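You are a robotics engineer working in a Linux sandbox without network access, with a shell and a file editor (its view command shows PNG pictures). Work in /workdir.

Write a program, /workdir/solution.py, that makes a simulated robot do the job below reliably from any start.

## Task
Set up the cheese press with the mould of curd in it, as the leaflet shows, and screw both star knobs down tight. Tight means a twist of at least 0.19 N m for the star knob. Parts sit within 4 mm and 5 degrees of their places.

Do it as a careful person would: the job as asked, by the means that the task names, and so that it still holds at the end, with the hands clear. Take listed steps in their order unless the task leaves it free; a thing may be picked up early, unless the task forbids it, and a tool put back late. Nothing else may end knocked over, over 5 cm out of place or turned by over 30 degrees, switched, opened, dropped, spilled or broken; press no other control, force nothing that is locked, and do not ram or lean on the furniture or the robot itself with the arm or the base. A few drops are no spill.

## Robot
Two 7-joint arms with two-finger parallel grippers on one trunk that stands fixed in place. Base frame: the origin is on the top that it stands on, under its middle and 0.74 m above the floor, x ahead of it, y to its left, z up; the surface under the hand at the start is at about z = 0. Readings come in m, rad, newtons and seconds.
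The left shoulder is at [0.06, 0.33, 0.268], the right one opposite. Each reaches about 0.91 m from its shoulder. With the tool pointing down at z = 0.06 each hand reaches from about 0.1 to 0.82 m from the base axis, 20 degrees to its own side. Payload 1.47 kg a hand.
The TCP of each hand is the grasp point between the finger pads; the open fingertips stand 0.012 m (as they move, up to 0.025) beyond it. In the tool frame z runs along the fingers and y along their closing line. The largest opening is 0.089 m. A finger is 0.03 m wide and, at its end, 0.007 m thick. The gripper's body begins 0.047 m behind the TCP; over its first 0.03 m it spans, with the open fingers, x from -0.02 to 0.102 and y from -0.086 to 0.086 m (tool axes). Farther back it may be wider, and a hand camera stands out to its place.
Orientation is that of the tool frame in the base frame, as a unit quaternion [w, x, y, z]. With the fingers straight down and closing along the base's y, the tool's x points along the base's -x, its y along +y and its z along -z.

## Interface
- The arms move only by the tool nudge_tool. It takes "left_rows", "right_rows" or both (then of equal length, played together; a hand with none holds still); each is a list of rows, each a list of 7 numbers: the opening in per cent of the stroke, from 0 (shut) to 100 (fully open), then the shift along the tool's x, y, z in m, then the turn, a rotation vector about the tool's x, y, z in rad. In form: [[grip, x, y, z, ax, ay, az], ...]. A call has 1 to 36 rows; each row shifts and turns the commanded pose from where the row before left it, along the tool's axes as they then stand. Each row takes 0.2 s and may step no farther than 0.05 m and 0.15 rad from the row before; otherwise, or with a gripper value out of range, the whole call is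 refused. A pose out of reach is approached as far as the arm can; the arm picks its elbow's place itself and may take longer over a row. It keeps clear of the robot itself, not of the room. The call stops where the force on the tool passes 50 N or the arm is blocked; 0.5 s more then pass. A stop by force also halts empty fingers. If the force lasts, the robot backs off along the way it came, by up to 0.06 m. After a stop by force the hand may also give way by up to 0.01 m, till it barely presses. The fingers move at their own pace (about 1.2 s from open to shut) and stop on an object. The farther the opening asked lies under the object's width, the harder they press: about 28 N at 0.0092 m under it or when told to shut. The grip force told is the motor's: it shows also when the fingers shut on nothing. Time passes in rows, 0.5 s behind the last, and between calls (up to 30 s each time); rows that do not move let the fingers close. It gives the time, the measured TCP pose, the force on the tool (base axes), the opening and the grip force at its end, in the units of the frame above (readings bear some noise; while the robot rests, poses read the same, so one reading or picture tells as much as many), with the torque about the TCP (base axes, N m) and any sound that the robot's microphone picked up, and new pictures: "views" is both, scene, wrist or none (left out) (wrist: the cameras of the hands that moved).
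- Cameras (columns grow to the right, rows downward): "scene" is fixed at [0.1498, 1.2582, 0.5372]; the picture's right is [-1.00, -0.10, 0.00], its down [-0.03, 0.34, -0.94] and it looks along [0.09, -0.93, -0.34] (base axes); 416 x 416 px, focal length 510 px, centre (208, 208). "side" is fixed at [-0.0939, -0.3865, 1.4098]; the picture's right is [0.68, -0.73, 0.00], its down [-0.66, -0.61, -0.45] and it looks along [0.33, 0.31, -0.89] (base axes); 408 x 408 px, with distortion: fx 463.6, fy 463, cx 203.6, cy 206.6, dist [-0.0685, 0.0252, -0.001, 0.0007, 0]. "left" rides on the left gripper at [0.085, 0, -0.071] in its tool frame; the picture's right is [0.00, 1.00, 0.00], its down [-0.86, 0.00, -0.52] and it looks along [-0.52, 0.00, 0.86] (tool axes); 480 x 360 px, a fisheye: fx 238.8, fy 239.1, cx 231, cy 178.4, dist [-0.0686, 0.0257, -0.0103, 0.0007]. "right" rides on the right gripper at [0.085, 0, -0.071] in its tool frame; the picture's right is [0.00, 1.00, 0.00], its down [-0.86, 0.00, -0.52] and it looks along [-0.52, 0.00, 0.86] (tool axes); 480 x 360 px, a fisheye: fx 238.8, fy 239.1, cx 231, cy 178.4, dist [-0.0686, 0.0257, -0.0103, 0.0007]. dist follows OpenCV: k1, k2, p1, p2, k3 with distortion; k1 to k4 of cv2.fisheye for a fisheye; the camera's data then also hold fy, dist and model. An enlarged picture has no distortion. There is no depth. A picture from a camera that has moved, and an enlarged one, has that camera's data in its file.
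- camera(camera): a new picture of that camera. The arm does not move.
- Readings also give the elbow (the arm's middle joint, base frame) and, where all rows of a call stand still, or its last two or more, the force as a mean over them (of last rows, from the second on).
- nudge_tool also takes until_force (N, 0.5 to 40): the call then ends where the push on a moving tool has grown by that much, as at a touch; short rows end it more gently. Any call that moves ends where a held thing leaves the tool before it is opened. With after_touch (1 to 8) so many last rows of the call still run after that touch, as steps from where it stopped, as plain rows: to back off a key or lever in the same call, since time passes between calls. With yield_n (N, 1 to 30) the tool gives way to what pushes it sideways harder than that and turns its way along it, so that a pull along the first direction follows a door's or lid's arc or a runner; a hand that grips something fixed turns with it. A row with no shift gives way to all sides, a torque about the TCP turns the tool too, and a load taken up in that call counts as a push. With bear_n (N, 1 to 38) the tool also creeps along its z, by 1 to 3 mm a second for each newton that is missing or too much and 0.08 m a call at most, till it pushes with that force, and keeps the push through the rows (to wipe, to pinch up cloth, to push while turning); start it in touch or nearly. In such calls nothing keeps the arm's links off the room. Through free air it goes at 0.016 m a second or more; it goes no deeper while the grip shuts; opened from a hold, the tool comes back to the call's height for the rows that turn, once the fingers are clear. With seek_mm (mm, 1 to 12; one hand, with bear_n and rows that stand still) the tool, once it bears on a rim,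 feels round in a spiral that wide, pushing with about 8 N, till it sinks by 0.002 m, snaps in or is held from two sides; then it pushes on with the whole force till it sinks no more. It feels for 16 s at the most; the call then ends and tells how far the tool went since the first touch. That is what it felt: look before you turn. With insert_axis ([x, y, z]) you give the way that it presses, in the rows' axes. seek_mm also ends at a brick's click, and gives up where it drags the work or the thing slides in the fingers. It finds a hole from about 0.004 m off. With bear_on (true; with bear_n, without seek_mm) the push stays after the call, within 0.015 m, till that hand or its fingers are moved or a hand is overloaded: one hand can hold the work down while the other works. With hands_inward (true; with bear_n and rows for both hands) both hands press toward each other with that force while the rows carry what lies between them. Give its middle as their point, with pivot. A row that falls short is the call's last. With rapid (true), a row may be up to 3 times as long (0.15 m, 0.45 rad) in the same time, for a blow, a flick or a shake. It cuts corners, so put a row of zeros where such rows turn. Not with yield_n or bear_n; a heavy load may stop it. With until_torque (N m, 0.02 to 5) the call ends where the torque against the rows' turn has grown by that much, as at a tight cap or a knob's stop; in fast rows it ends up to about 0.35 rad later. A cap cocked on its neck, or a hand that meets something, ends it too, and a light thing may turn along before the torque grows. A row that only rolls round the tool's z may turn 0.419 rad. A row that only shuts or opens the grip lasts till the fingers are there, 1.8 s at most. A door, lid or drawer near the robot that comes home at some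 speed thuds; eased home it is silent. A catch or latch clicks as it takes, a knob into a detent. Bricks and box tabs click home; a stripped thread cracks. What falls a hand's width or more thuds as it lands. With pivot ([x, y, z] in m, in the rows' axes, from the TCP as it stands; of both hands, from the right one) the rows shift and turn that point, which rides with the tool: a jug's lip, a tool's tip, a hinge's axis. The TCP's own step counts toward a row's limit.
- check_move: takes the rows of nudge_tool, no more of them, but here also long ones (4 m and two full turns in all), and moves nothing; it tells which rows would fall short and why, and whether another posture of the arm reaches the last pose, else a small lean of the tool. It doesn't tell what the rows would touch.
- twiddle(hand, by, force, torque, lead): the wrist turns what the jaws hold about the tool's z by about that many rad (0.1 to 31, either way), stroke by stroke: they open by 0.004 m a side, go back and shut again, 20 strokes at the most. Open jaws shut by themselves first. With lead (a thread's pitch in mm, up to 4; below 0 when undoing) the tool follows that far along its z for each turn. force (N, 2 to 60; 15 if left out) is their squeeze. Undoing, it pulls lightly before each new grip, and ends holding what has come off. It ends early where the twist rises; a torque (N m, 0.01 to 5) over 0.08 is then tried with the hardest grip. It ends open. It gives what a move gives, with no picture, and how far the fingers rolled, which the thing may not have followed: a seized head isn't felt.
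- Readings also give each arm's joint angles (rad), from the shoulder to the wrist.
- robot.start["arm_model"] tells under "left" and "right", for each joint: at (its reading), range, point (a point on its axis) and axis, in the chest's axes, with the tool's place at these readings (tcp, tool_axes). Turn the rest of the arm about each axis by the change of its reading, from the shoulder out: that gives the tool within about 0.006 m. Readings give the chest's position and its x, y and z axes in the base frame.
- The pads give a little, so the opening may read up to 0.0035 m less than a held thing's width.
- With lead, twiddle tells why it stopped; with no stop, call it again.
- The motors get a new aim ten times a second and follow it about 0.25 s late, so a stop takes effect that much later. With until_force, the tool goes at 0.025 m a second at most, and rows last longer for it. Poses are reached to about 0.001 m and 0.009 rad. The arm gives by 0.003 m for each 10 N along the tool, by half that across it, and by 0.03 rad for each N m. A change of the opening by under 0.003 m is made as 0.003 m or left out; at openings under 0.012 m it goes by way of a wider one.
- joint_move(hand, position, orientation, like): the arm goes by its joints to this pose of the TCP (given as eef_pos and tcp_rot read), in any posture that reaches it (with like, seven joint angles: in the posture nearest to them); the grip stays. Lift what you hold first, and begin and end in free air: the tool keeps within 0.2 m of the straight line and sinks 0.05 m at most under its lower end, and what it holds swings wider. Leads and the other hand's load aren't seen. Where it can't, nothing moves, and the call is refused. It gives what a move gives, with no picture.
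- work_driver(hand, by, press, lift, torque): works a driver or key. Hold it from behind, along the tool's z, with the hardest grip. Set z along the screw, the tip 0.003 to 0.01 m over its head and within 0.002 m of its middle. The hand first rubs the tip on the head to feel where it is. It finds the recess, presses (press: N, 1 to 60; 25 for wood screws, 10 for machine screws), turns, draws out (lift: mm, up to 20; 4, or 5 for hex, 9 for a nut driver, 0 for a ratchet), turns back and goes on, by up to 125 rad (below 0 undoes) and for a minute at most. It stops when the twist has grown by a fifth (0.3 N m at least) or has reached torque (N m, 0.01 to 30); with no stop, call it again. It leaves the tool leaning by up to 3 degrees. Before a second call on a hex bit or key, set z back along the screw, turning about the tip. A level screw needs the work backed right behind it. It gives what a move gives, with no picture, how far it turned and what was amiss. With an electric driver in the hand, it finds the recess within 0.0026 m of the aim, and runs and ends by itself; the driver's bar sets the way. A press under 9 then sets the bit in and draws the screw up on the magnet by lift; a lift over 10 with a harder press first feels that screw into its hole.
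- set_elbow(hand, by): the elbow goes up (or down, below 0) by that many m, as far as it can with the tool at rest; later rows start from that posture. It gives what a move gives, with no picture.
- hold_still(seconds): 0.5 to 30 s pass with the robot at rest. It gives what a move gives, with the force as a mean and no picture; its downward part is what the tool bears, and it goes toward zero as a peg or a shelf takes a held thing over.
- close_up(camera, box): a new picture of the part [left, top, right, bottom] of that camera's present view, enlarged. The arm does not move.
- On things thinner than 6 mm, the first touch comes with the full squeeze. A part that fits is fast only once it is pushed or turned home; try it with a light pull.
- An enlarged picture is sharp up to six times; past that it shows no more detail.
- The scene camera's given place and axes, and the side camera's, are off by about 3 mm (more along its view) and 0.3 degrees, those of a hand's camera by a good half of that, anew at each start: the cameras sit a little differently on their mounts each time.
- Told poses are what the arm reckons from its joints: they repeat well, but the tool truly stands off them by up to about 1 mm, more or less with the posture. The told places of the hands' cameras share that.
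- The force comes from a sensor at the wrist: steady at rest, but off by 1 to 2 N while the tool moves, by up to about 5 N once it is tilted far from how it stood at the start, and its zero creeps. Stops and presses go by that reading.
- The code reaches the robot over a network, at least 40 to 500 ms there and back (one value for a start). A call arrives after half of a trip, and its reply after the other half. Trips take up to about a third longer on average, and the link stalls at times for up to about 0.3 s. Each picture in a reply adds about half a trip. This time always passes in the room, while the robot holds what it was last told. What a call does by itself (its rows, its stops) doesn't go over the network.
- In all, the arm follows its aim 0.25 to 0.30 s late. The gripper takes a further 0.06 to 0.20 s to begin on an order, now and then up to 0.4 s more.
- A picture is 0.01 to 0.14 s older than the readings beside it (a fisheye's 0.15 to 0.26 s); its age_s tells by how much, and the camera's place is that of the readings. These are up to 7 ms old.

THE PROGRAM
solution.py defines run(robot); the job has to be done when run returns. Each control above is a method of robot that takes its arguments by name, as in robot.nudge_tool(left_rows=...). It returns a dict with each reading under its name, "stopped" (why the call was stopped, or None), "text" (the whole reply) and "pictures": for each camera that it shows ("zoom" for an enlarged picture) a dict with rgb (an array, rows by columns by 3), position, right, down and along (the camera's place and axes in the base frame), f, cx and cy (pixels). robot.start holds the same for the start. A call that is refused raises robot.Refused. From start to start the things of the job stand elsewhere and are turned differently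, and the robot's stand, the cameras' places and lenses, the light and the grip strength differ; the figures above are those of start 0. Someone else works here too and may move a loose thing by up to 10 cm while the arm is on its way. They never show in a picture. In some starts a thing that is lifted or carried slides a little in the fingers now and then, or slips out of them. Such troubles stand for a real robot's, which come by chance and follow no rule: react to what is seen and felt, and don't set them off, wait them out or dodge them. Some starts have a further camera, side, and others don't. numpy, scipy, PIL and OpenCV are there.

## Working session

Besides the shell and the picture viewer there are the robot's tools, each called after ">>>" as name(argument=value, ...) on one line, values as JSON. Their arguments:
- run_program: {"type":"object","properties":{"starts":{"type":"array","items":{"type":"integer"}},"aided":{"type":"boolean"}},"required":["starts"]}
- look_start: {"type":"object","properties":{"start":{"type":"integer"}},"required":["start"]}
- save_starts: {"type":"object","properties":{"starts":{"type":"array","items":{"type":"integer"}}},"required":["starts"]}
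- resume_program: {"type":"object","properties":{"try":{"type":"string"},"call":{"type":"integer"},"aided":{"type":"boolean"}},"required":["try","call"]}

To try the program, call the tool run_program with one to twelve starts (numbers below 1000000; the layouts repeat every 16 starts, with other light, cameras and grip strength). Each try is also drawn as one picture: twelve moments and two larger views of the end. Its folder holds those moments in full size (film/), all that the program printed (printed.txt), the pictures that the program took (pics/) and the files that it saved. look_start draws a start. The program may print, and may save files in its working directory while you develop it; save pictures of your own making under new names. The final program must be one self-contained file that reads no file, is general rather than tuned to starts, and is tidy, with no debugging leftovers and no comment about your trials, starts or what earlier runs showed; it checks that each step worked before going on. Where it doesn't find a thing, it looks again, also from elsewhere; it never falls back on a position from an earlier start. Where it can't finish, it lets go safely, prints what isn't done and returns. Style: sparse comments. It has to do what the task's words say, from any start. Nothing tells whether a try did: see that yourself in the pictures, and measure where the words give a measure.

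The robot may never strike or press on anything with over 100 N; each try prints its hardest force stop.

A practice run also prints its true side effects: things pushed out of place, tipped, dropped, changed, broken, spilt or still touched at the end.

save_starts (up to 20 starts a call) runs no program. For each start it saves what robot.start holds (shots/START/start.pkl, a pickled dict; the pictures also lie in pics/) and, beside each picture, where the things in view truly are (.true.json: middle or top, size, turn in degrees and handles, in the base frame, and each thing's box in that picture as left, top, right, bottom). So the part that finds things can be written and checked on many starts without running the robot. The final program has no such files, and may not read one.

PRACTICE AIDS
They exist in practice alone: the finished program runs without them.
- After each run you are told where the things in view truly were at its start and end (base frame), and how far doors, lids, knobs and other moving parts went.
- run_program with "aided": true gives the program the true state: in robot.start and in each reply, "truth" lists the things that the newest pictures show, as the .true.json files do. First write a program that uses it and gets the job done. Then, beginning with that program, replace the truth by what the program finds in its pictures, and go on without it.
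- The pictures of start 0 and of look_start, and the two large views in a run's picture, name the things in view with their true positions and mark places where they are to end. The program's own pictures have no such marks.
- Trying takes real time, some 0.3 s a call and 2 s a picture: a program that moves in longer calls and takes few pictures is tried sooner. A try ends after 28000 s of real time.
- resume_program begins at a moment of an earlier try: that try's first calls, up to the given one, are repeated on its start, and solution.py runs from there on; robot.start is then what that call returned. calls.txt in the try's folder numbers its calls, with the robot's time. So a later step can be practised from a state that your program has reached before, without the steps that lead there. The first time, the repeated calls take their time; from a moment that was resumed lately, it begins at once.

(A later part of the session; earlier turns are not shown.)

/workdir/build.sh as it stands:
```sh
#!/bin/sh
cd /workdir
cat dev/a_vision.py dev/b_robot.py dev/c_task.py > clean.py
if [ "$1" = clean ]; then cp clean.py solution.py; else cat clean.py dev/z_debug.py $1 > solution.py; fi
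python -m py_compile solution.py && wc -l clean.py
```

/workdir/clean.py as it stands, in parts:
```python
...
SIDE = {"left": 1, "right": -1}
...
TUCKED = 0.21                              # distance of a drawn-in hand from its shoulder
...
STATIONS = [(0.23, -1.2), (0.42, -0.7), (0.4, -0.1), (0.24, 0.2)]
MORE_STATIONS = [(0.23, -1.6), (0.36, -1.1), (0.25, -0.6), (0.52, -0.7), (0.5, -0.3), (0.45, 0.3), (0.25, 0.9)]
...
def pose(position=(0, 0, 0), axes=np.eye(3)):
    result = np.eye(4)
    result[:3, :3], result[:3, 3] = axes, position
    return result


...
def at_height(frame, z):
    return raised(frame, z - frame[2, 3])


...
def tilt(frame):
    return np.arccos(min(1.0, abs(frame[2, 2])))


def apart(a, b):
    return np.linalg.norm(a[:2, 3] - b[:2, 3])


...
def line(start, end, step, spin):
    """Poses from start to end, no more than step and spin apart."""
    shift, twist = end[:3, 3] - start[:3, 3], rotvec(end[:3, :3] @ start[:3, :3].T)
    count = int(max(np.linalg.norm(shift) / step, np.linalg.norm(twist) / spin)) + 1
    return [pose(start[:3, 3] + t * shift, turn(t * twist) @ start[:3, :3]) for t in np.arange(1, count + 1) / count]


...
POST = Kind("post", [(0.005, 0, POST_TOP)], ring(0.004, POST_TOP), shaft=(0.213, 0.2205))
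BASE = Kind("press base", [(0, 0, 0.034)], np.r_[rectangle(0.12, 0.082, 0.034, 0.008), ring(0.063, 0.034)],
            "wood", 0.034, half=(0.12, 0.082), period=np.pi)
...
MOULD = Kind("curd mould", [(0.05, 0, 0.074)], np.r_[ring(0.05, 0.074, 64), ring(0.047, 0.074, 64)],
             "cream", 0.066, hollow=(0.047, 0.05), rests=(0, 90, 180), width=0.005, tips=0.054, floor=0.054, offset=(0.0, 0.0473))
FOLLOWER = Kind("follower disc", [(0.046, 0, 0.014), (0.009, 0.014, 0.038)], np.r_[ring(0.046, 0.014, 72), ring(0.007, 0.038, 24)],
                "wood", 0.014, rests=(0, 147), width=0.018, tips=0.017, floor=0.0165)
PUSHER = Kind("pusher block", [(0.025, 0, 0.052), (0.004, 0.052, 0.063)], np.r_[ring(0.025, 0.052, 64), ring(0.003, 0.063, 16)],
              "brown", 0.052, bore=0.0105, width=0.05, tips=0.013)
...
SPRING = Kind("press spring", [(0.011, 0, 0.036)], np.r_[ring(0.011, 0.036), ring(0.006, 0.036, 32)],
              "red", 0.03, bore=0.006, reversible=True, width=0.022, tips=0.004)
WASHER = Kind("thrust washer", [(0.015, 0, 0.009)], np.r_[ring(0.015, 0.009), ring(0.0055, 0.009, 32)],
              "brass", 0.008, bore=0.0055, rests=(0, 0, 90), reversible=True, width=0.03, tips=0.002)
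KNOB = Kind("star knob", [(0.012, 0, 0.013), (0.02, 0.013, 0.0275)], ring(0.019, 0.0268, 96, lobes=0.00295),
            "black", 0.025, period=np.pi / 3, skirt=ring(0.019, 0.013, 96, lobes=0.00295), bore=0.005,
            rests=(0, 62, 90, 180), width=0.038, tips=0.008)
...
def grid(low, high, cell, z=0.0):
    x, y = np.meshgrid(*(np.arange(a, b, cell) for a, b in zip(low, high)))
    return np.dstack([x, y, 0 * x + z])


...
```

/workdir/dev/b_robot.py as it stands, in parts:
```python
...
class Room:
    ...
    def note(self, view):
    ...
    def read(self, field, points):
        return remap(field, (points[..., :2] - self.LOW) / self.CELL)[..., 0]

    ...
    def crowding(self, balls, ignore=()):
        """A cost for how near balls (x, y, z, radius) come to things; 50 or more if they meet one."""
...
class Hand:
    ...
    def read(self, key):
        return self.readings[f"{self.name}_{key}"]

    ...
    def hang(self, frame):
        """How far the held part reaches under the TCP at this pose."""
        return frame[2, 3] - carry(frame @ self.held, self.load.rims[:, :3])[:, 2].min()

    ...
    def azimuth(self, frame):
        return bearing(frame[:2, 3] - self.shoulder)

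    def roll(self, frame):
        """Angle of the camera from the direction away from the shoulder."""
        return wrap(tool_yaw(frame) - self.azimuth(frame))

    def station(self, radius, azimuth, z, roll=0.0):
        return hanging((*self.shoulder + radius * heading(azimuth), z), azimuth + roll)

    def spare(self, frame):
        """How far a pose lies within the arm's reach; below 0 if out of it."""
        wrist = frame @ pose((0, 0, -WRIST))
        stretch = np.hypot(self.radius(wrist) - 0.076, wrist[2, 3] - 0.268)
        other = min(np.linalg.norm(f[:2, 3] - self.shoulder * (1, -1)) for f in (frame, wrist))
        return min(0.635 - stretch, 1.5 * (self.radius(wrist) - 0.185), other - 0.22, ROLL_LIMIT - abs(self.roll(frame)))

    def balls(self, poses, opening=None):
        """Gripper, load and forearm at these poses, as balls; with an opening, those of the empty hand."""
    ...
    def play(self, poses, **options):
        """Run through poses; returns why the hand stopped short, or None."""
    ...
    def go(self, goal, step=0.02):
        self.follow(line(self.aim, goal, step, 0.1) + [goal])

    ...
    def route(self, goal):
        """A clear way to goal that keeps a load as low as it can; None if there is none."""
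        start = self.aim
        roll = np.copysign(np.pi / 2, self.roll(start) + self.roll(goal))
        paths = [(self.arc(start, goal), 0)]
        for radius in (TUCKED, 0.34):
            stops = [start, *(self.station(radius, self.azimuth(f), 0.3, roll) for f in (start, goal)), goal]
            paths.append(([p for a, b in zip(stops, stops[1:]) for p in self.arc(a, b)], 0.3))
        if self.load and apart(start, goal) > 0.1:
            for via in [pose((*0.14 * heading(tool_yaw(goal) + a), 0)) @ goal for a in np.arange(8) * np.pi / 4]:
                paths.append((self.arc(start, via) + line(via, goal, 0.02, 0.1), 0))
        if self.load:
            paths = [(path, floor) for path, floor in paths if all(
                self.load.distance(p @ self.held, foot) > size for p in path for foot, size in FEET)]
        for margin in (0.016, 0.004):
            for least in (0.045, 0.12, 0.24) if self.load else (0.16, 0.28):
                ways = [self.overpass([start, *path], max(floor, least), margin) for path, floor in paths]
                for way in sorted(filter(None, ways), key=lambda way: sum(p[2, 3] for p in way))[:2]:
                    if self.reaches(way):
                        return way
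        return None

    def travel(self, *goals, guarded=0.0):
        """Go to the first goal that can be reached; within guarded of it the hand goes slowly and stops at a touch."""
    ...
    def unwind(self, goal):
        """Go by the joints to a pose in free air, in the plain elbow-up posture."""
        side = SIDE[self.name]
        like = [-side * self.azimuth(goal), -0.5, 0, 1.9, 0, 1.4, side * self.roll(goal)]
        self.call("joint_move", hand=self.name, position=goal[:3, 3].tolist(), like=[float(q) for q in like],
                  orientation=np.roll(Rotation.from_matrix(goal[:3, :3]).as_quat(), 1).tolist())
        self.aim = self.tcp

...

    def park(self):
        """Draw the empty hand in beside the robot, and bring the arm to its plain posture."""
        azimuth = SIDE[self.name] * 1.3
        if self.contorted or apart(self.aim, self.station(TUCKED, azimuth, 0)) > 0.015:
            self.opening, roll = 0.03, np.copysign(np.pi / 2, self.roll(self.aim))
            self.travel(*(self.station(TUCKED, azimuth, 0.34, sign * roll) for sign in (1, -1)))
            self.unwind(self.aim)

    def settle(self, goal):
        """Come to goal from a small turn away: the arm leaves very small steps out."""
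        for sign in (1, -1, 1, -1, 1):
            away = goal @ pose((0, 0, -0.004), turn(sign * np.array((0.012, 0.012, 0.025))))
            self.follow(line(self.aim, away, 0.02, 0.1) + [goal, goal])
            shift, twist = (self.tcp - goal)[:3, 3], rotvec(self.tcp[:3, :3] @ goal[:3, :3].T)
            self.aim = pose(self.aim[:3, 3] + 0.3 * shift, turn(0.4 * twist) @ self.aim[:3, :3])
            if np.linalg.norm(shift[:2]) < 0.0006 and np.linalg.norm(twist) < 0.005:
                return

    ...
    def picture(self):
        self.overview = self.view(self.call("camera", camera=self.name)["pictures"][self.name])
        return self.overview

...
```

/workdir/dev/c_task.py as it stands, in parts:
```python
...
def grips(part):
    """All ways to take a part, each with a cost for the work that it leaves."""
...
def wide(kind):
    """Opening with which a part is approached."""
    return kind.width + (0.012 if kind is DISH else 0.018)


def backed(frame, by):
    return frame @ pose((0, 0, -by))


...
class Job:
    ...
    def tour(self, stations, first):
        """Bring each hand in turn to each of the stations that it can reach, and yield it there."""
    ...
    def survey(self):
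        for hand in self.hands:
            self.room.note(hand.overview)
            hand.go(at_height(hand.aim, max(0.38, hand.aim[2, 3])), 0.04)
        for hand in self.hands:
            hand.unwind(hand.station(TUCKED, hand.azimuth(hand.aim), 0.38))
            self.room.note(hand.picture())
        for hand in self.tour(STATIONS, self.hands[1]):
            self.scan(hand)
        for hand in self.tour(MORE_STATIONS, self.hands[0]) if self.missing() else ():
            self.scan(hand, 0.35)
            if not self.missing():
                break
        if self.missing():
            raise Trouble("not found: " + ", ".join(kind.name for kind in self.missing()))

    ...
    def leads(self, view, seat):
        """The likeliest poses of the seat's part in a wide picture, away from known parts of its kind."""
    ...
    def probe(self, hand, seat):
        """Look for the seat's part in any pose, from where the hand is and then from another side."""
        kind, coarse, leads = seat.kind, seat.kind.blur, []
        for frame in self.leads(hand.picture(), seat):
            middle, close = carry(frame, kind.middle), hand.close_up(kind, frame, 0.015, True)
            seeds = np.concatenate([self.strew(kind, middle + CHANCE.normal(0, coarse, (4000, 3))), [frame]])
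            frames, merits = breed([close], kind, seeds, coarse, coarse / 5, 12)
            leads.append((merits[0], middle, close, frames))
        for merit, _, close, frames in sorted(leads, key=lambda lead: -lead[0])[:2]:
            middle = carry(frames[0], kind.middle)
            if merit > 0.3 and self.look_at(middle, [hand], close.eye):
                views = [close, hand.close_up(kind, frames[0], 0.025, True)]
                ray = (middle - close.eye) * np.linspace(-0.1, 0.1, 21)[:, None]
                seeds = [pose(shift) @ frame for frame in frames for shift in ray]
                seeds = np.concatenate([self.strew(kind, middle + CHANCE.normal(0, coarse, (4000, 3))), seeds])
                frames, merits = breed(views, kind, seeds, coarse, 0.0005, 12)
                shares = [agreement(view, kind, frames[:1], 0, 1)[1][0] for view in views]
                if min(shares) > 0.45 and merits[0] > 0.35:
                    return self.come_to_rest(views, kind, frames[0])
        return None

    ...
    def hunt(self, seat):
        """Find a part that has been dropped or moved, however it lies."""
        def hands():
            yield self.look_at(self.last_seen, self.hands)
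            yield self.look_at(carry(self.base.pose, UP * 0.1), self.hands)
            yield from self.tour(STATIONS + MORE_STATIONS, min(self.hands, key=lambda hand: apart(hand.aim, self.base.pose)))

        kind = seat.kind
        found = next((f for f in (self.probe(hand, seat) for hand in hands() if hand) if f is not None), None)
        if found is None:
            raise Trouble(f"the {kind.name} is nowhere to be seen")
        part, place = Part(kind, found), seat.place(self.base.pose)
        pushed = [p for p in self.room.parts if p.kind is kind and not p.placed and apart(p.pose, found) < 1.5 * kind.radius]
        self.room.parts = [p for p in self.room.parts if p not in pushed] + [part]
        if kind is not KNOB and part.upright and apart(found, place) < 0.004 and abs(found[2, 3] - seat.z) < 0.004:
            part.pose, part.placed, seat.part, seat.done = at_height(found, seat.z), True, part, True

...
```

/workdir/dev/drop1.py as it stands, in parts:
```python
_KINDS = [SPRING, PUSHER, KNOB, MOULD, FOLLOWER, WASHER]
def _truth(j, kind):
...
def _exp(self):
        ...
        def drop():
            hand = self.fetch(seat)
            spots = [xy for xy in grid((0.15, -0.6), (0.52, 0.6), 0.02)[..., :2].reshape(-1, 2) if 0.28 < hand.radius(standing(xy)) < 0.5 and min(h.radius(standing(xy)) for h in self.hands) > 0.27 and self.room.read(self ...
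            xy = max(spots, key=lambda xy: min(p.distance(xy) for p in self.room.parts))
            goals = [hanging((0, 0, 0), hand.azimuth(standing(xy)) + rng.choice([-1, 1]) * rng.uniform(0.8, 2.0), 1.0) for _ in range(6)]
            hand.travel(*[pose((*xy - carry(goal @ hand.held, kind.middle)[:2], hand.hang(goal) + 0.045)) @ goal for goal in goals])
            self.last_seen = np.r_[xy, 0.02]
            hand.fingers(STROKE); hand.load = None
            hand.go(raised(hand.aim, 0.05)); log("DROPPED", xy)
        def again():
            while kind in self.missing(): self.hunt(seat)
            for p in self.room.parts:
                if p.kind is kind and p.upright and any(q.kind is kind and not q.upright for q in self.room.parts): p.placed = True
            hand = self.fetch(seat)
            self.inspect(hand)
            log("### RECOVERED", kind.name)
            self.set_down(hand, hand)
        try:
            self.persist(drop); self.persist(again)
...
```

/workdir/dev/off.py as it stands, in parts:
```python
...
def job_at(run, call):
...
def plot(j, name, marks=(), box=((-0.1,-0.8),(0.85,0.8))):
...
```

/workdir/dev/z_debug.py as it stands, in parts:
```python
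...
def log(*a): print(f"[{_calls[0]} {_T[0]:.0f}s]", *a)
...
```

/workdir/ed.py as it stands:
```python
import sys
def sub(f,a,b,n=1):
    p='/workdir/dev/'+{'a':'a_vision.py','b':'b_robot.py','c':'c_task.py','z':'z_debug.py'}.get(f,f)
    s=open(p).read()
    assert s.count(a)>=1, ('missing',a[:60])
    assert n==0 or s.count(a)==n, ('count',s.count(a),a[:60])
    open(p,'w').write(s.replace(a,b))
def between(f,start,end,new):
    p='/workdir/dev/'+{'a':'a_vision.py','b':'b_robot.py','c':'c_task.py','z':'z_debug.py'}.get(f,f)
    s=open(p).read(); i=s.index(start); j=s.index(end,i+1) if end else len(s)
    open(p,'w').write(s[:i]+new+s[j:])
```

```bash
cd /workdir/runs/032_start5 && sed -n '/KIND pusher/,/KIND curd/p' log.txt | grep -v "TRUTH left\|Mishap\|check:\|match\|fingers 0\|settle" | cut -c1-170 | awk '/route.*None$/{n++; next} {if(n)print "  (" n " routes None)"; n=0; print}' | head -110
```

```text
[198 310s] ##### KIND pusher block
[204 320s] feel False foot [ 261.8  -367.4    36.3   -15.06    0.16] err [ 0.3 -0.9  0.7] rot [ 2.  2. -1.] F [-0.3 -0.2  0.3] w 0.0675 gf 0.0
[206 324s] TOOK right pusher block lean 0 held [-0.4473 -0.     36.4017] q [-0.417 -0.642  0.393  3.152  0.401  0.632 -0.162]
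  (3 routes None)
[213 324s] route right pusher block to [ 152.99 -597.53   86.07 -141.35   57.3 ] (54, [74, 217, 336, 336, 336, 336, 343, 341, 201])
[217 342s] DROPPED [ 0.15 -0.6 ]
  (5 routes None)
[218 344s] elbow [-1.796 -0.805  1.33   2.862 -0.265  0.82   1.993] [-0.768 -0.236  0.208  2.787 -0.955  1.234  2.541] err [0.  0.2 0.4] rot [-3.  0.  0.] F [0.1 0.1 0.3]
[221 350s] unwind right [-1.431 -0.93   0.073  2.428  0.058  1.641  1.489]
[224 358s] breed 54 pusher block 1 [0.34 0.34 0.34 0.33] [0.5] [ 573.6   164.95   26.54 -113.15   48.22] axis [-0.31  0.68  0.67] 1.2s
[225 358s] breed 55 pusher block 1 [0.37 0.33 0.33 0.3 ] [0.53] [562.53 168.3   52.32 154.77  44.99] axis [-0.04  0.71 -0.71] 0.6s
[226 358s] breed 56 pusher block 1 [0.35 0.34 0.3  0.28] [0.47] [ 563.85  171.41   47.54 -103.91   55.49] axis [ 0.8  -0.21 -0.57] 0.6s
[227 358s] breed 57 pusher block 1 [0.23 0.19 0.18 0.17] [0.23] [ 380.76  -52.12   85.48 -148.25   20.53] axis [-0.28 -0.21 -0.94] 0.6s
[230 365s] breed 58 pusher block 2 [0.23 0.19 0.18 0.18] [0.55, 0.27] [565.01 172.41  47.27 120.24  42.95] axis [-0.02  0.68 -0.73] 1.2s
[233 369s] breed 59 pusher block 2 [0.17 0.17 0.16 0.15] [0.46, 0.25] [561.28 168.12  52.41 -82.12  54.82] axis [ 0.8  -0.18 -0.58] 1.2s
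[236 375s] breed 60 pusher block 1 [0.32 0.31 0.31 0.3 ] [0.64] [-83.67 -43.76  15.94  -2.09  81.94] axis [-0.03 -0.99  0.14] 1.3s
[237 375s] breed 61 pusher block 1 [0.38 0.35 0.34 0.28] [0.67] [-91.05 -46.17   9.12  -1.86  80.12] axis [ 0.04 -0.98  0.17] 0.6s
[238 375s] breed 62 pusher block 1 [0.3  0.29 0.29 0.27] [0.42] [-64.72  47.8   53.76 -80.61  37.73] axis [-0.61 -0.03 -0.79] 0.6s
[239 375s] breed 63 pusher block 1 [0.05 0.04 0.04 0.04] [0.21] [345.04 112.66  43.54 115.1   13.  ] axis [ 0.21 -0.07  0.97] 0.6s
  (5 routes None)
[282 391s] breed 64 pusher block 1 [0.5  0.47 0.47 0.44] [0.69] [ 579.25  131.59   25.11 -172.11   78.26] axis [-0.19  0.96  0.2 ] 1.2s
[283 391s] breed 65 pusher block 1 [0.32 0.3  0.26 0.25] [0.38] [542.21 143.42  26.02 109.57  81.16] axis [0.93 0.33 0.15] 0.6s
[284 391s] breed 66 pusher block 1 [0.26 0.25 0.24 0.19] [0.43] [580.86 171.49  15.64 -28.07  44.06] axis [-0.32  0.62  0.72] 0.6s
[287 397s] breed 67 pusher block 2 [0.19 0.18 0.17 0.16] [0.18, 0.39] [563.22 144.69   7.63 134.83   6.93] axis [0.05 0.11 0.99] 1.1s
[290 401s] breed 68 pusher block 1 [0.49 0.48 0.48 0.48] [0.57] [572.69 190.3    2.82 -19.35   8.43] axis [-0.02  0.15  0.99] 1.3s
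[291 401s] breed 69 pusher block 1 [0.4  0.39 0.32 0.3 ] [0.55] [571.48 191.15   2.09 -22.95   9.09] axis [-0.02  0.16  0.99] 0.6s
[292 401s] breed 70 pusher block 1 [0.27 0.25 0.24 0.24] [0.18] [ 597.57  131.94   31.12 -114.95   80.97] axis [-0.89  0.42 -0.16] 0.5s
[293 401s] breed 71 pusher block 1 [0.25 0.22 0.22 0.21] [0.29] [ 561.03  321.64   10.09 -175.21   15.62] axis [0.04 0.27 0.96] 0.6s
[296 411s] breed 72 pusher block 2 [0.21 0.21 0.21 0.2 ] [0.34, 0.11] [ 565.52  208.64    1.21 -162.03   10.73] axis [ 0.09 -0.16  0.98] 1.2s
[299 418s] breed 73 pusher block 1 [0.42 0.37 0.36 0.35] [0.66] [234.09 173.87  73.03  92.64  32.99] axis [-0.33 -0.43 -0.84] 1.3s
[300 418s] breed 74 pusher block 1 [0.4  0.39 0.38 0.38] [0.56] [233.86 172.11  71.63  -2.    32.74] axis [-0.29 -0.46 -0.84] 0.6s
[301 418s] breed 75 pusher block 1 [0.19 0.18 0.18 0.17] [0.25] [ 395.58  189.22   83.87 -107.83   24.25] axis [ 0.17 -0.37 -0.91] 0.6s
[302 418s] breed 76 pusher block 1 [0.21 0.2  0.15 0.14] [0.42] [ 324.99  433.28   36.53 -160.42    3.94] axis [ 0.04 -0.05  1.  ] 0.6s
[305 427s] breed 77 pusher block 2 [0.18 0.17 0.16 0.12] [0.58, 0.14] [ 197.25  118.35  -24.7  -102.77   35.28] axis [0.35 0.46 0.82] 1.2s
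[308 431s] breed 78 pusher block 1 [0.4  0.35 0.34 0.31] [0.6] [-87.67 -66.81   8.43  12.8   17.94] axis [0.29 0.11 0.95] 1.3s
[309 431s] breed 79 pusher block 1 [0.4  0.38 0.35 0.29] [0.68] [-88.85 -42.94  27.91  11.59  85.72] axis [ 0.22 -0.97  0.07] 0.6s
[310 431s] breed 80 pusher block 1 [0.24 0.23 0.22 0.2 ] [0.58] [-150.01 -112.52   24.1  -165.74   87.  ] axis [-0.24  0.97 -0.05] 0.6s
[311 431s] breed 81 pusher block 1 [0.26 0.26 0.23 0.22] [0.26] [344.56  -3.97  49.92   5.52  78.8 ] axis [ 0.1  -0.98  0.19] 0.6s
  (5 routes None)
[354 447s] breed 82 pusher block 1 [0.37 0.36 0.34 0.33] [0.73] [ -76.48   51.91   20.5  -179.23   76.69] axis [0.04 0.97 0.23] 1.2s
[355 447s] breed 83 pusher block 1 [0.35 0.29 0.28 0.28] [0.78] [ -73.93   52.3    18.32 -175.26   74.71] axis [0.03 0.96 0.26] 0.6s
[356 447s] breed 84 pusher block 1 [0.24 0.22 0.22 0.17] [0.43] [365.09 -48.75  98.71 -76.66  14.51] axis [ 0.25 -0.04 -0.97] 0.5s
[357 447s] breed 85 pusher block 1 [0.35 0.33 0.32 0.32] [0.41] [ 541.09  161.34   64.39 -172.56   29.79] axis [ 0.42 -0.27 -0.87] 0.5s
[360 455s] breed 86 pusher block 2 [0.18 0.15 0.14 0.13] [0.15, 0.39] [565.85 151.16  60.13  37.8    6.4 ] axis [ 0.01 -0.11 -0.99] 1.1s
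[364 465s] breed 87 pusher block 2 [0.19 0.19 0.17 0.16] [0.73, 0.18] [ -87.44   57.88    1.03 -173.29   73.43] axis [-0.01  0.96  0.29] 1.2s
[368 475s] breed 88 pusher block 1 [0.38 0.36 0.34 0.34] [0.72] [316.38 428.26  31.32 178.52  38.43] axis [-0.05 -0.62  0.78] 1.3s
[369 475s] breed 89 pusher block 1 [0.36 0.32 0.28 0.27] [0.63] [314.87 427.33  31.25 179.85  37.79] axis [-0.03 -0.61  0.79] 0.6s
[370 475s] breed 90 pusher block 1 [0.38 0.34 0.3  0.3 ] [0.64] [544.8  314.4   58.98 164.58  33.85] axis [ 0.43  0.36 -0.83] 0.6s
[371 475s] breed 91 pusher block 1 [0.28 0.27 0.27 0.24] [0.54] [215.83 133.01  14.72 -63.99  13.69] axis [ 0.23 -0.05  0.97] 0.7s
[374 483s] breed 92 pusher block 2 [0.19 0.18 0.17 0.17] [0.21, 0.26] [563.39 331.44  -2.5  147.75   4.14] axis [ 0.02 -0.07  1.  ] 1.2s
[377 487s] breed 93 pusher block 2 [0.15 0.14 0.13 0.13] [0.61, 0.24] [ 315.72  445.6    10.11 -173.74   38.71] axis [-0.04 -0.62  0.78] 1.2s
[380 493s] breed 94 pusher block 1 [0.46 0.45 0.45 0.43] [0.58] [568.36 148.27  60.65  94.52  25.98] axis [ 0.07  0.43 -0.9 ] 1.3s
[381 493s] breed 95 pusher block 1 [0.35 0.34 0.32 0.3 ] [0.36] [561.15 201.49  21.84  12.23  85.66] axis [ 0.21 -0.97 -0.08] 0.7s
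[382 493s] breed 96 pusher block 1 [0.32 0.31 0.25 0.24] [0.62] [540.7  196.03  20.21  92.82  85.65] axis [1.   0.05 0.08] 0.6s
[383 493s] breed 97 pusher block 1 [0.31 0.3  0.29 0.27] [0.59] [ 434.46 -232.67   56.98  138.53   30.44] axis [0.31 0.4  0.86] 0.6s
[386 500s] breed 98 pusher block 2 [0.2  0.19 0.19 0.18] [0.24, 0.16] [ 575.89  137.34   28.29 -164.54   69.76] axis [-0.32  0.88  0.35] 1.3s
[389 504s] breed 99 pusher block 2 [0.16 0.16 0.14 0.14] [0.57, 0.1] [540.36 200.86  19.6   92.88  78.23] axis [0.98 0.05 0.2 ] 1.2s
[392 507s] breed 100 pusher block 1 [0.4  0.29 0.24 0.24] [0.58] [566.86 141.52  -0.95  78.02  12.06] axis [0.18 0.1  0.98] 1.3s
[393 507s] breed 101 pusher block 1 [0.18 0.16 0.12 0.11] [0.33] [ 578.3   149.59   62.8  -174.38   13.38] axis [-0.21 -0.09 -0.97] 0.6s
[394 507s] breed 102 pusher block 1 [0.32 0.32 0.3  0.28] [0.79] [ 295.65  413.26   30.12 -132.81   47.78] axis [ 0.62 -0.41  0.67] 0.6s
[395 507s] breed 103 pusher block 1 [0.28 0.27 0.26 0.2 ] [0.49] [ 255.54  134.     42.82 -110.66   47.07] axis [ 0.73 -0.01  0.68] 0.7s
[398 515s] breed 104 pusher block 2 [0.16 0.15 0.14 0.13] [0.74, 0.15] [274.33 428.54   6.7  153.71  48.66] axis [ 0.62 -0.42  0.66] 1.2s
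[401 519s] breed 105 pusher block 1 [0.41 0.32 0.31 0.3 ] [0.87] [692.06 420.45   2.69  43.25  16.58] axis [-0.2   0.21  0.96] 1.2s
[402 519s] breed 106 pusher block 1 [0.35 0.35 0.34 0.34] [0.8] [656.38 426.57  22.09  92.13  78.67] axis [0.98 0.03 0.2 ] 0.6s
[403 519s] breed 107 pusher block 1 [0.28 0.27 0.27 0.26] [0.47] [569.5  186.06   9.94 131.54   6.94] axis [0.09 0.08 0.99] 0.6s
[404 519s] breed 108 pusher block 1 [0.24 0.23 0.23 0.22] [0.34] [ 339.8   432.05   78.47 -123.73   21.52] axis [-0.35  0.12 -0.93] 0.6s
[407 529s] breed 109 pusher block 2 [0.18 0.17 0.14 0.13] [0.82, 0.2] [658.14 423.9   14.4   92.73  78.21] axis [0.98 0.06 0.2 ] 1.2s
[410 536s] breed 110 pusher block 1 [0.36 0.36 0.35 0.35] [0.55] [ 569.67  314.86   14.99 -138.55   48.81] axis [-0.46  0.6   0.66] 1.3s
[411 536s] breed 111 pusher block 1 [0.37 0.35 0.33 0.33] [0.64] [ 570.42  313.91   13.91 -140.77   48.92] axis [-0.48  0.58  0.66] 0.6s
[412 536s] breed 112 pusher block 1 [0.48 0.35 0.35 0.35] [0.53] [342.04 286.18  36.2  131.7   40.23] axis [-0.08  0.64  0.76] 0.6s
[413 536s] breed 113 pusher block 1 [0.31 0.25 0.24 0.23] [0.51] [ 211.66  774.06    9.72 -161.68   24.69] axis [ 0.2  -0.36  0.91] 0.6s
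[416 544s] breed 114 pusher block 2 [0.17 0.16 0.15 0.15] [0.24, 0.13] [341.58 269.91   9.96 125.72  42.7 ] axis [0.08 0.67 0.73] 1.2s
[419 548s] breed 115 pusher block 2 [0.2  0.2  0.19 0.18] [0.6, 0.23] [ 586.95  297.49   -7.78 -138.24   48.97] axis [-0.49  0.57  0.66] 1.2s
[422 558s] unwind left [-0.869 -0.965 -0.23   2.421 -0.188  1.672 -1.292]
[425 566s] breed 116 pusher block 1 [0.4  0.39 0.38 0.36] [0.5] [ -56.48   52.85   62.15 -160.85   30.67] axis [-0.49  0.13 -0.86] 1.3s
[426 566s] breed 117 pusher block 1 [0.34 0.31 0.3  0.3 ] [0.51] [ -88.11   69.83   15.03 -149.2    37.09] axis [ 0.58 -0.16  0.8 ] 0.6s
[427 566s] breed 118 pusher block 1 [0.21 0.21 0.2  0.2 ] [0.54] [-86.06 -22.22  25.46   0.11  86.56] axis [ 0.01 -1.   -0.06] 0.7s
[428 566s] breed 119 pusher block 1 [0.23 0.21 0.21 0.21] [0.24] [ -56.75 -386.74   15.37 -175.6    38.13] axis [-0.3  -0.54  0.79] 0.7s
  (5 routes None)
[471 582s] breed 120 pusher block 1 [0.34 0.31 0.31 0.3 ] [0.74] [ 458.2  -204.97  104.22  170.34   30.35] axis [-0.06 -0.5  -0.86] 1.3s
[472 582s] breed 121 pusher block 1 [0.29 0.23 0.21 0.21] [0.37] [ 415.34 -215.61   91.56   88.97   85.  ] axis [ 1.   -0.03 -0.09] 0.6s
[473 582s] breed 122 pusher block 1 [0.24 0.22 0.22 0.21] [0.51] [ 250.33  100.84   79.5  -148.97   32.85] axis [-0.43  0.33 -0.84] 0.6s
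[474 582s] breed 123 pusher block 1 [0.28 0.28 0.25 0.22] [0.49] [243.23 -37.55  74.69 -13.71  28.15] axis [-0.44 -0.16 -0.88] 0.7s
[477 590s] breed 124 pusher block 1 [0.33 0.27 0.26 0.26] [0.8] [216.38 -59.82  21.82   2.32  39.2 ] axis [ 0.56 -0.28  0.77] 1.3s
[478 590s] breed 125 pusher block 1 [0.33 0.29 0.27 0.26] [0.74] [250.38 -81.21  65.98 118.17  40.97] axis [-0.55  0.36 -0.76] 0.6s
[479 590s] breed 126 pusher block 1 [0.18 0.18 0.16 0.12] [0.28] [ 444.44  -93.     44.46 -128.19   66.  ] axis [0.03 0.91 0.41] 0.6s
[480 590s] breed 127 pusher block 1 [0.16 0.14 0.14 0.13] [0.4] [ 453.04 -263.84   54.42  172.22   18.32] axis [0.31 0.02 0.95] 0.7s
[483 598s] breed 128 pusher block 2 [0.14 0.11 0.11 0.1 ] [0.67, 0.11] [185.52 -39.8  -22.07  60.78  41.13] axis [ 0.55 -0.35  0.75] 1.2s
[486 603s] breed 129 pusher block 1 [0.62 0.61 0.61 0.61] [0.74] [ 100.92 -535.58   12.92   99.55   40.77] axis [0.56 0.34 0.76] 1.2s
[487 603s] breed 130 pusher block 1 [0.7  0.66 0.64 0.56] [0.94] [ 102.66 -538.06   26.19  139.06   89.44] axis [ 0.66  0.76 -0.01] 0.6s
[490 609s] breed 131 pusher block 2 [0.68 0.68 0.6  0.4 ] [0.93, 0.87] [ 103.23 -538.21   26.5   139.84   89.88] axis [ 0.64  0.76 -0.  ] 1.2s
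[490 609s] breed 132 pusher block 2 [0.68] [0.92, 0.85] [ 102.59 -537.88   24.97  139.12   89.96] axis [ 0.65  0.76 -0.  ] 0.5s
[490 609s] HUNTED pusher block [ 102.59 -537.88   24.97 -130.87   89.96] axis [ 0.6544  0.7562 -0.0006] seated False
[490 609s] TRUTH right {'name': 'pusher block', 'centre': [0.124, -0.515, 0.025], 'size': [0.05, 0.05, 0.063], 'yaw': 140.0, 'tilt': 90, 'foot_top_z': [-0.001, 0.051]}
[499 629s] feel False foot [ 126.5  -513.6    32.6   -95.65   70.74] err [-0.  -0.3  0.2] rot [ 0.  0. -4.] F [0.3 0.2 0.3] w 0.0675 gf 0.0
[501 634s] TOOK right pusher block lean -20 held [ 4.1819 -0.     34.4448] q [-1.628 -1.117  2.121  2.902  0.433  0.911  1.758]
[502 634s] route right pusher block to [ 300.34 -457.83   73.81  -87.37   19.99] (20, [62, 80, 85, 89, 91, 92, 90, 88, 84, 78])
[505 640s] held True [ 4.0919 -0.0434 34.2166] axis [-0.3407 -0.0005 -0.9402] err [-0.  -0.3  0.3] rot [ 4. -3.  2.] F [ 0.5  0.2 -0.4] w 0.0497 gf 25.4
[509 648s] feel True foot [ 300.12 -450.07   -0.36   77.59    0.14] err [ 0.2 -0.   0. ] rot [ 1.  2. -0.] F [0.2 0.  0.5] w 0.0497 gf 25.8
[511 652s] SET DOWN [ 301.6  -478.5    90.1   -87.37   20.04] [-2.466  1.138  1.721  2.615 -0.855  1.262  1.543]
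[512 654s] elbow [-2.466  1.138  1.721  2.615 -0.855  1.262  1.543] [-2.857  0.375  2.108  2.684 -0.079  0.897  0.902] err [ 0.2  0.4 -0.1] rot [ 2.  1. -0.] F [0.4 0.2 0
[515 662s] unwind right [-1.438 -0.932  0.073  2.428  0.063  1.644  1.478]
[523 677s] feel False foot [ 300.8  -450.     34.6   -27.54    0.16] err [ 0.2 -0.1 -1. ] rot [ 1. -2. -2.] F [0.4 0.3 0.1] w 0.068 gf 0.0
[525 681s] TOOK right pusher block lean 0 held [-0.3018 -0.     34.7995] q [-0.515 -0.302  0.061  2.955  0.042  0.485 -0.012]
[526 681s] held True [-0.2084 -0.0033 35.0213] axis [ 0.0045 -0.0005 -1.    ] err [-0.2 -0.3  0.1] rot [-1. -4. -2.] F [ 0.  0. -1.] w 0.0497 gf 25.5
[526 681s] ### RECOVERED pusher block
[527 681s] route right pusher block to [ 300.04 -450.04   75.03  -27.44    0.26] (4, [65, 80, 80, 75])
[530 684s] held True [-0.231  -0.0175 35.0237] axis [ 0.0059 -0.0005 -1.    ] err [ 0.3  0.  -0.5] rot [ 4.  2. -2.] F [ 0.3 -0.2 -0.7] w 0.0497 gf 25.9
[532 689s] feel True foot [ 300.34 -449.91   -0.32   77.37    0.12] err [ 0.4  0.  -0.1] rot [ 2.  1. -5.] F [0.1 0.3 0.4] w 0.0497 gf 26.0
[534 693s] SET DOWN [ 299.4  -449.7    94.7   -27.77    0.23] [-0.506 -0.487  0.049  2.922  0.037  0.703 -0.007]
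```

```bash
cd /workdir/runs/032_start5 && sed -n '/KIND star/,/KIND curd/p;/KIND follower/,/HUNTED/p;/KIND thrust/,$p' log.txt | grep -v "TRUTH left\|Mishap\|check:\|match\|fingers 0\|settle" | cut -c1-170 | awk '/route.*None$/{n++; next} {if(n)print "  (" n " routes None)"; n=0; print}' | head -80; cd /workdir; python - <<'E'
exec(open('/workdir/dev/off.py').read())
j = job_at('032_start5', 557); p = j.room.parts[-1]; h=j.hands[1]
print(p.pose, j.room.read(j.room.to_wall,p.pose[None,:3,3]), j.room.read(j.room.to_leaflet,p.pose[None,:3,3]))
for c,w in grips(p):
    g=p.pose@w
    if g[2,2]<-0.3: print(round(c,1), g[:3,3], np.degrees(tilt(g)).round(), round(h.spare(g),2), j.room.crowding(h.balls([backed(g, d) for d in (0, 0.02, 0.04, 0.07, 0.12)], wide(p.kind) + 0.004),[p]).round())
plot(j,'/workdir/m.png')
E
```

```text
[534 693s] ##### KIND star knob
[540 700s] feel False foot [ 351.1  -366.3    31.6    11.25    0.16] err [-0.1 -0.4 -0.5] rot [ 2.  2. -3.] F [ 0.3  0.1 -0.4] w 0.0548 gf 0.1
[542 704s] TOOK right star knob lean 0 held [-0.1217 -0.     31.7008] q [-0.215 -0.192  0.101  2.871  0.045  0.463 -0.36 ]
  (1 routes None)
[543 704s] route right star knob to [ 486.38 -565.4    73.67  -76.17   57.3 ] (22, [61, 77, 78, 78, 78, 78, 78, 77, 75, 74, 73])
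[546 714s] DROPPED [ 0.49 -0.58]
[547 717s] elbow [-1.934 -1.068  1.801  2.559  0.332  0.07   1.159] [-2.429 -0.243  2.175  2.423 -1.496  0.679  2.428] err [0.2 0.2 0.6] rot [-3.  2. -4.] F [0.2 0.1 0.2]
[550 728s] unwind right [-1.429 -0.929  0.068  2.426  0.056  1.642  1.489]
[553 736s] breed 142 star knob 1 [0.59 0.59 0.59 0.58] [0.71] [ 556.34 -637.65   26.27  167.13    2.99] axis [-0.03  0.04 -1.  ] 1.8s
[554 736s] breed 143 star knob 1 [0.51 0.5  0.46 0.45] [0.49] [ 555.83 -639.57   22.81  168.84    1.61] axis [-0.01  0.02 -1.  ] 0.8s
[557 742s] breed 144 star knob 2 [0.49 0.49 0.48 0.48] [0.52, 0.54] [ 554.61 -637.76   26.67  109.25    3.06] axis [ 0.05 -0.   -1.  ] 1.5s
[557 742s] breed 145 star knob 2 [0.47] [0.54, 0.52] [ 555.54 -637.83   26.8   107.85    0.  ] axis [-0. -0. -1.] 0.6s
[557 742s] HUNTED star knob [ 555.54 -637.83   26.8   107.85    0.  ] axis [-0. -0. -1.] seated False
[557 742s] TRUTH right {'name': 'star knob', 'centre': [0.556, -0.637, 0.014], 'size': [0.043, 0.037, 0.028], 'yaw': -132.0, 'tilt': 180, 'foot_top_z': [0.0, 0.028]}
[557 742s] TRUTH right {'name': 'star knob', 'centre': [0.524, -0.015, 0.014], 'size': [0.043, 0.037, 0.028], 'yaw': 75.0, 'tilt': 0, 'foot_top_z': [0.0, 0.028]}
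[557 742s] TROUBLE the star knob is out of reach
[559 746s] TROUBLE the star knob is out of reach
[561 748s] TROUBLE the star knob is out of reach
[561 748s] TROUBLE too many mishaps
[561 748s] ### GAVE UP star knob
[561 748s] ##### KIND curd mould
[611 824s] ##### KIND follower disc
[612 824s] route right curd mould to [ 116.17 -532.35  340.   -164.48    0.  ] (39, [108, 124, 124, 157, 157, 157, 157, 160, 240, 320])
[615 836s] unwind right [-1.438 -0.923  0.072  2.423  0.061  1.646  1.482]
[623 846s] feel False foot [292.9  440.7   42.1   30.02   0.  ] err [0.4 0.2 0.1] rot [0. 0. 0.] F [ 0.3 -0.1 -0.1] w 0.0356 gf 0.1
[625 850s] TOOK left follower disc lean 0 held [-0.2038 -0.     42.    ] q [-0.853 -0.412  0.511  2.976  0.375  0.562 -0.176]
[626 850s] route left follower disc to [203.31 566.1  106.55 133.76  57.3 ] (24, [71, 91, 96, 101, 104, 106, 107, 106])
[627 854s] STOP nudge_tool stopped in row 11 (left hand): the held thing left the tool; the commanded pose is now the measured one
[627 854s] TROUBLE the left hand stopped: stopped in row 11 (left hand): the held thing left the tool; the commanded pose is now the measured one
[634 865s] unwind left [-1.433 -0.929  0.077  2.426  0.058  1.641  1.489]
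[637 871s] breed 156 follower disc 1 [0.26 0.24 0.24 0.23] [0.26] [ -80.22 -306.74   40.16  179.98   64.84] axis [ 0.03  0.9  -0.43] 1.2s
[638 871s] breed 157 follower disc 1 [0.22 0.19 0.19 0.19] [0.17] [ -96.72 -305.17   35.19  160.72   30.78] axis [ 0.11  0.5  -0.86] 0.7s
[639 871s] breed 158 follower disc 1 [0.27 0.25 0.22 0.2 ] [0.19] [  62.68 -676.72   26.74 -141.16   44.77] axis [-0.43  0.56 -0.71] 0.6s
[640 871s] breed 159 follower disc 1 [0.25 0.25 0.24 0.2 ] [0.85] [ 436.17 -252.89   36.35  163.93   41.79] axis [ 0.29  0.6  -0.75] 0.6s
[643 881s] unwind right [-0.866 -0.969 -0.229  2.424 -0.19   1.67  -1.286]
[646 889s] breed 160 follower disc 1 [0.31 0.28 0.27 0.27] [0.5] [397.52 108.43  51.46 159.84  29.2 ] axis [ 0.21  0.44 -0.87] 1.3s
[647 889s] breed 161 follower disc 1 [0.35 0.3  0.29 0.28] [0.14] [400.66 112.53  46.96 175.9   29.46] axis [ 0.22  0.44 -0.87] 0.7s
[648 889s] breed 162 follower disc 1 [0.31 0.28 0.27 0.27] [0.32] [ 352.52   38.49   90.61 -129.17   53.38] axis [-0.71  0.37 -0.6 ] 0.7s
[649 889s] breed 163 follower disc 1 [0.26 0.25 0.23 0.22] [0.28] [ 321.47   97.64   60.33 -141.54   30.31] axis [-0.33  0.38 -0.86] 0.7s
[652 898s] breed 164 follower disc 2 [0.18 0.17 0.17 0.16] [0.17, 0.08] [380.25 127.37  89.19 -12.7   32.65] axis [-0.12 -0.53 -0.84] 1.3s
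[655 901s] breed 165 follower disc 2 [0.17 0.14 0.13 0.12] [0.48, 0.08] [ 361.12   34.17  113.57 -117.65   51.83] axis [-0.78  0.1  -0.62] 1.3s
[658 908s] breed 166 follower disc 1 [0.29 0.29 0.27 0.26] [0.56] [-94.93  52.07  27.12 -22.75  25.41] axis [-0.34 -0.26 -0.9 ] 1.2s
[659 908s] breed 167 follower disc 1 [0.25 0.23 0.21 0.21] [0.26] [-104.92   49.71   16.33  -46.71   32.48] axis [0.51 0.17 0.84] 0.6s
[660 908s] breed 168 follower disc 1 [0.31 0.29 0.27 0.27] [0.43] [-168.36  -78.54   42.75  152.6    64.75] axis [-0.08 -0.9  -0.43] 0.6s
[661 908s] breed 169 follower disc 1 [0.32 0.32 0.31 0.3 ] [0.39] [-71.06 -84.12  51.63  99.01  71.99] axis [-0.95 -0.01 -0.31] 0.6s
  (10 routes None)
[744 932s] breed 170 follower disc 1 [0.39 0.36 0.36 0.35] [0.59] [579.72 178.52  38.96 -87.85  18.39] axis [-0.31  0.03 -0.95] 1.3s
[745 932s] breed 171 follower disc 1 [0.36 0.33 0.32 0.31] [0.46] [577.76 177.41  42.72 -95.51  24.31] axis [-0.41  0.02 -0.91] 0.6s
[746 932s] breed 172 follower disc 1 [0.25 0.25 0.24 0.24] [0.23] [424.34 -38.13  30.72 -74.66   5.29] axis [-0.   -0.09  1.  ] 0.6s
[747 932s] breed 173 follower disc 1 [0.31 0.29 0.28 0.28] [0.22] [ 410.12  102.58   71.66 -127.67   30.66] axis [-0.34  0.38 -0.86] 0.7s
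[750 939s] breed 174 follower disc 2 [0.24 0.22 0.18 0.17] [0.31, 0.29] [549.78 167.99  37.67 100.71  87.72] axis [ 0.99  0.13 -0.04] 1.2s
[753 943s] breed 175 follower disc 2 [0.19 0.18 0.16 0.16] [0.2, 0.14] [405.9   81.54 116.07 160.12  26.46] axis [ 0.03  0.44 -0.9 ] 1.3s
[756 947s] breed 176 follower disc 1 [0.69 0.68 0.64 0.64] [0.98] [ 271.3   489.51    1.84 -149.88   34.67] axis [ 0.46 -0.34  0.82] 1.2s
[757 947s] breed 177 follower disc 1 [0.78 0.76 0.75 0.75] [0.96] [276.89 484.07   1.05 -47.46   1.77] axis [-0.03  0.    1.  ] 0.7s
[760 953s] breed 178 follower disc 2 [0.81 0.8  0.8  0.68] [0.96, 1.0] [274.54 485.11  -1.02  12.11   0.52] axis [0.   0.01 1.  ] 1.3s
[760 953s] breed 179 follower disc 2 [0.81] [0.97, 0.98] [275.   485.13   0.    13.21   0.  ] axis [-0.  0.  1.] 0.5s
[760 953s] HUNTED follower disc [275.   485.13   0.    13.21   0.  ] axis [0. 0. 1.] seated False
[798 1018s] ##### KIND thrust washer
[801 1024s] unwind left [-1.421 -0.922  0.063  2.423  0.054  1.644  1.492]
[810 1039s] feel False foot [141.8  -53.8   27.    15.06   0.16] err [-0.4 -0.5  0.3] rot [-2. -2.  1.] F [0.3 0.1 0.2] w 0.0481 gf 0.1
[812 1043s] TOOK right thrust washer lean 0 held [ 0.4284 -0.     26.8999] q [ 0.168 -0.483  1.297  2.833  0.85   0.634  0.426]
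[813 1044s] elbow [ 0.168 -0.483  1.297  2.833  0.85   0.634  0.426] [ 0.51  -0.269  0.885  2.875  0.452  0.483  0.709] err [-0.5 -0.4 -0.4] rot [-4. -3. -1.] F [ 0.4  0.
[814 1044s] route right thrust washer to [ 168.83 -596.87   71.78 -170.52   57.3 ] (36, [56, 73, 74, 75, 75, 75, 93, 74, 72])
[817 1056s] DROPPED [ 0.15 -0.6 ]
[818 1058s] elbow [-2.353 -0.803  1.695  2.482 -0.03   1.18   2.108] [-3.002 -0.161  2.342  2.443 -0.597  1.382  2.642] err [-0.2 -0.5 -0.2] rot [-1.  3.  4.] F [ 0.5  0.
  (2 routes None)
[818 1058s] TROUBLE the right hand finds no clear way
  (2 routes None)
[820 1061s] TROUBLE the right hand finds no clear way
  (2 routes None)
[822 1063s] TROUBLE the right hand finds no clear way
[822 1063s] TROUBLE too many mishaps
[822 1063s] ### GAVE UP thrust washer
[822 1063s] end
[[-0.307  0.952 -0.     0.556]
 [ 0.952  0.307 -0.    -0.638]
 [-0.    -0.    -1.     0.027]
 [ 0.     0.     0.     1.   ]] [0.052] [0.733]
34.3 [ 0.554 -0.634  0.029] 10.0 0.16 85.0
34.3 [ 0.558 -0.635  0.029] 10.0 0.12 71.0
34.3 [ 0.559 -0.639  0.029] 10.0 -0.1 78.0
34.3 [ 0.557 -0.642  0.029] 10.0 0.09 95.0
34.3 [ 0.553 -0.641  0.029] 10.0 0.13 90.0
34.3 [ 0.552 -0.637  0.029] 10.0 0.17 69.0
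30.9 [ 0.558 -0.646  0.03 ] 20.0 0.05 95.0
30.9 [ 0.55  -0.644  0.03 ] 20.0 0.14 95.0
30.9 [ 0.547 -0.636  0.03 ] 20.0 -0.09 68.0
30.9 [ 0.553 -0.63   0.03 ] 20.0 0.2 0.0
30.9 [ 0.561 -0.631  0.03 ] 20.0 0.1 57.0
30.9 [ 0.564 -0.64   0.03 ] 20.0 0.04 95.0
31.8 [ 0.556 -0.64   0.028] 5.0 0.11 95.0
31.8 [ 0.554 -0.639  0.028] 5.0 0.13 95.0
31.8 [ 0.554 -0.637  0.028] 5.0 -0.1 70.0
31.8 [ 0.555 -0.636  0.028] 5.0 0.15 4.0
31.8 [ 0.557 -0.636  0.028] 5.0 0.12 62.0
31.8 [ 0.557 -0.638  0.028] 5.0 0.11 75.0
```

```bash
cd /workdir && python - <<'E'
from ed import *
sub('b','''        for radius in (TUCKED, 0.34):
            stops = [start, *(self.station(radius, self.azimuth(f), 0.3, roll) for f in (start, goal)), goal]
            paths.append(''','''        for between in ([self.station(TUCKED, self.azimuth(f), 0.3, roll) for f in (start, goal)],
                        [self.station(0.34, self.azimuth(f), 0.3, self.roll(f)) for f in (start, goal)]):
            stops = [start, *between, goal]
            paths.append(''')
between('b','    def park(self):','    def settle(','''    def draw_in(self):
        """Raise the empty hand and bring it near its shoulder, whatever the arm's posture."""
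        self.play(line(self.aim, at_height(self.aim, max(0.38, self.aim[2, 3])), 0.04, 0.1))
        self.unwind(self.station(TUCKED, self.azimuth(self.aim), 0.38))

    def park(self):
        """Put the empty hand aside, with the arm in its plain posture."""
        self.opening = 0.03
        goal = self.station(TUCKED, SIDE[self.name] * 1.3, 0.34, np.copysign(np.pi / 2, self.roll(self.aim)))
        if self.contorted or apart(self.aim, goal) > 0.015:
            if self.route(goal) is None:
                self.draw_in()
            self.travel(goal)
            self.unwind(goal)

''')
sub('c','''            self.room.note(hand.overview)
            hand.go(at_height(hand.aim, max(0.38, hand.aim[2, 3])), 0.04)
        for hand in self.hands:
            hand.unwind(hand.station(TUCKED, hand.azimuth(hand.aim), 0.38))
''','''            self.room.note(hand.overview)
            hand.go(at_height(hand.aim, max(0.38, hand.aim[2, 3])), 0.04)
        for hand in self.hands:
            hand.draw_in()
''')
sub('c','''        kind, coarse, leads = seat.kind, seat.kind.blur, []
        for frame in self.leads(hand.picture(), seat):''','''        kind, coarse, leads = seat.kind, seat.kind.blur, []
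        self.room.note(hand.picture())
        for frame in self.leads(hand.overview, seat):''')
sub('c','if merit > 0.3 and self.look_at','if merit > 0.35 and self.look_at')
sub('c','if min(shares) > 0.45 and merits[0] > 0.35:','if min(shares) > 0.35 and merits[0] > 0.33:')
sub('c','''            yield from self.tour(STATIONS + MORE_STATIONS, min(self.hands, key=lambda hand: apart(hand.aim, self.base.pose)))
''','''            yield from self.tour(STATIONS + MORE_STATIONS, self.hands[int(self.last_seen[1] < 0)])
''')
sub('c','''        self.room.parts = [p for p in self.room.parts if p not in pushed] + [part]
''','''        self.room.parts = [p for p in self.room.parts if p not in pushed] + [part]
        self.room.note(self.hands[0].overview)
''')
sub('drop1.py','_KINDS = [SPRING, PUSHER, KNOB, MOULD, FOLLOWER, WASHER]','_KINDS = [KNOB, MOULD, KNOB, SPRING]')
sub('drop1.py','rng.uniform(0.8, 2.0), 1.0) for _ in range(6)]','rng.uniform(0.5, 2.0), 1.1 if kind is MOULD else 0.8) for _ in range(10)]')
sub('drop1.py','hand.hang(goal) + 0.045','hand.hang(goal) + 0.07')
sub('drop1.py','grid((0.15, -0.6), (0.52, 0.6), 0.02)','grid((0.2, -0.55), (0.5, 0.55), 0.02)')
sub('drop1.py','''            log("### RECOVERED", kind.name)
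''','''            log("### RECOVERED", kind.name)
            for p in self.room.parts: p.placed = p.kind in (BASE, POST)
''')
E
./build.sh dev/drop1.py
```

```text
1553 clean.py
```

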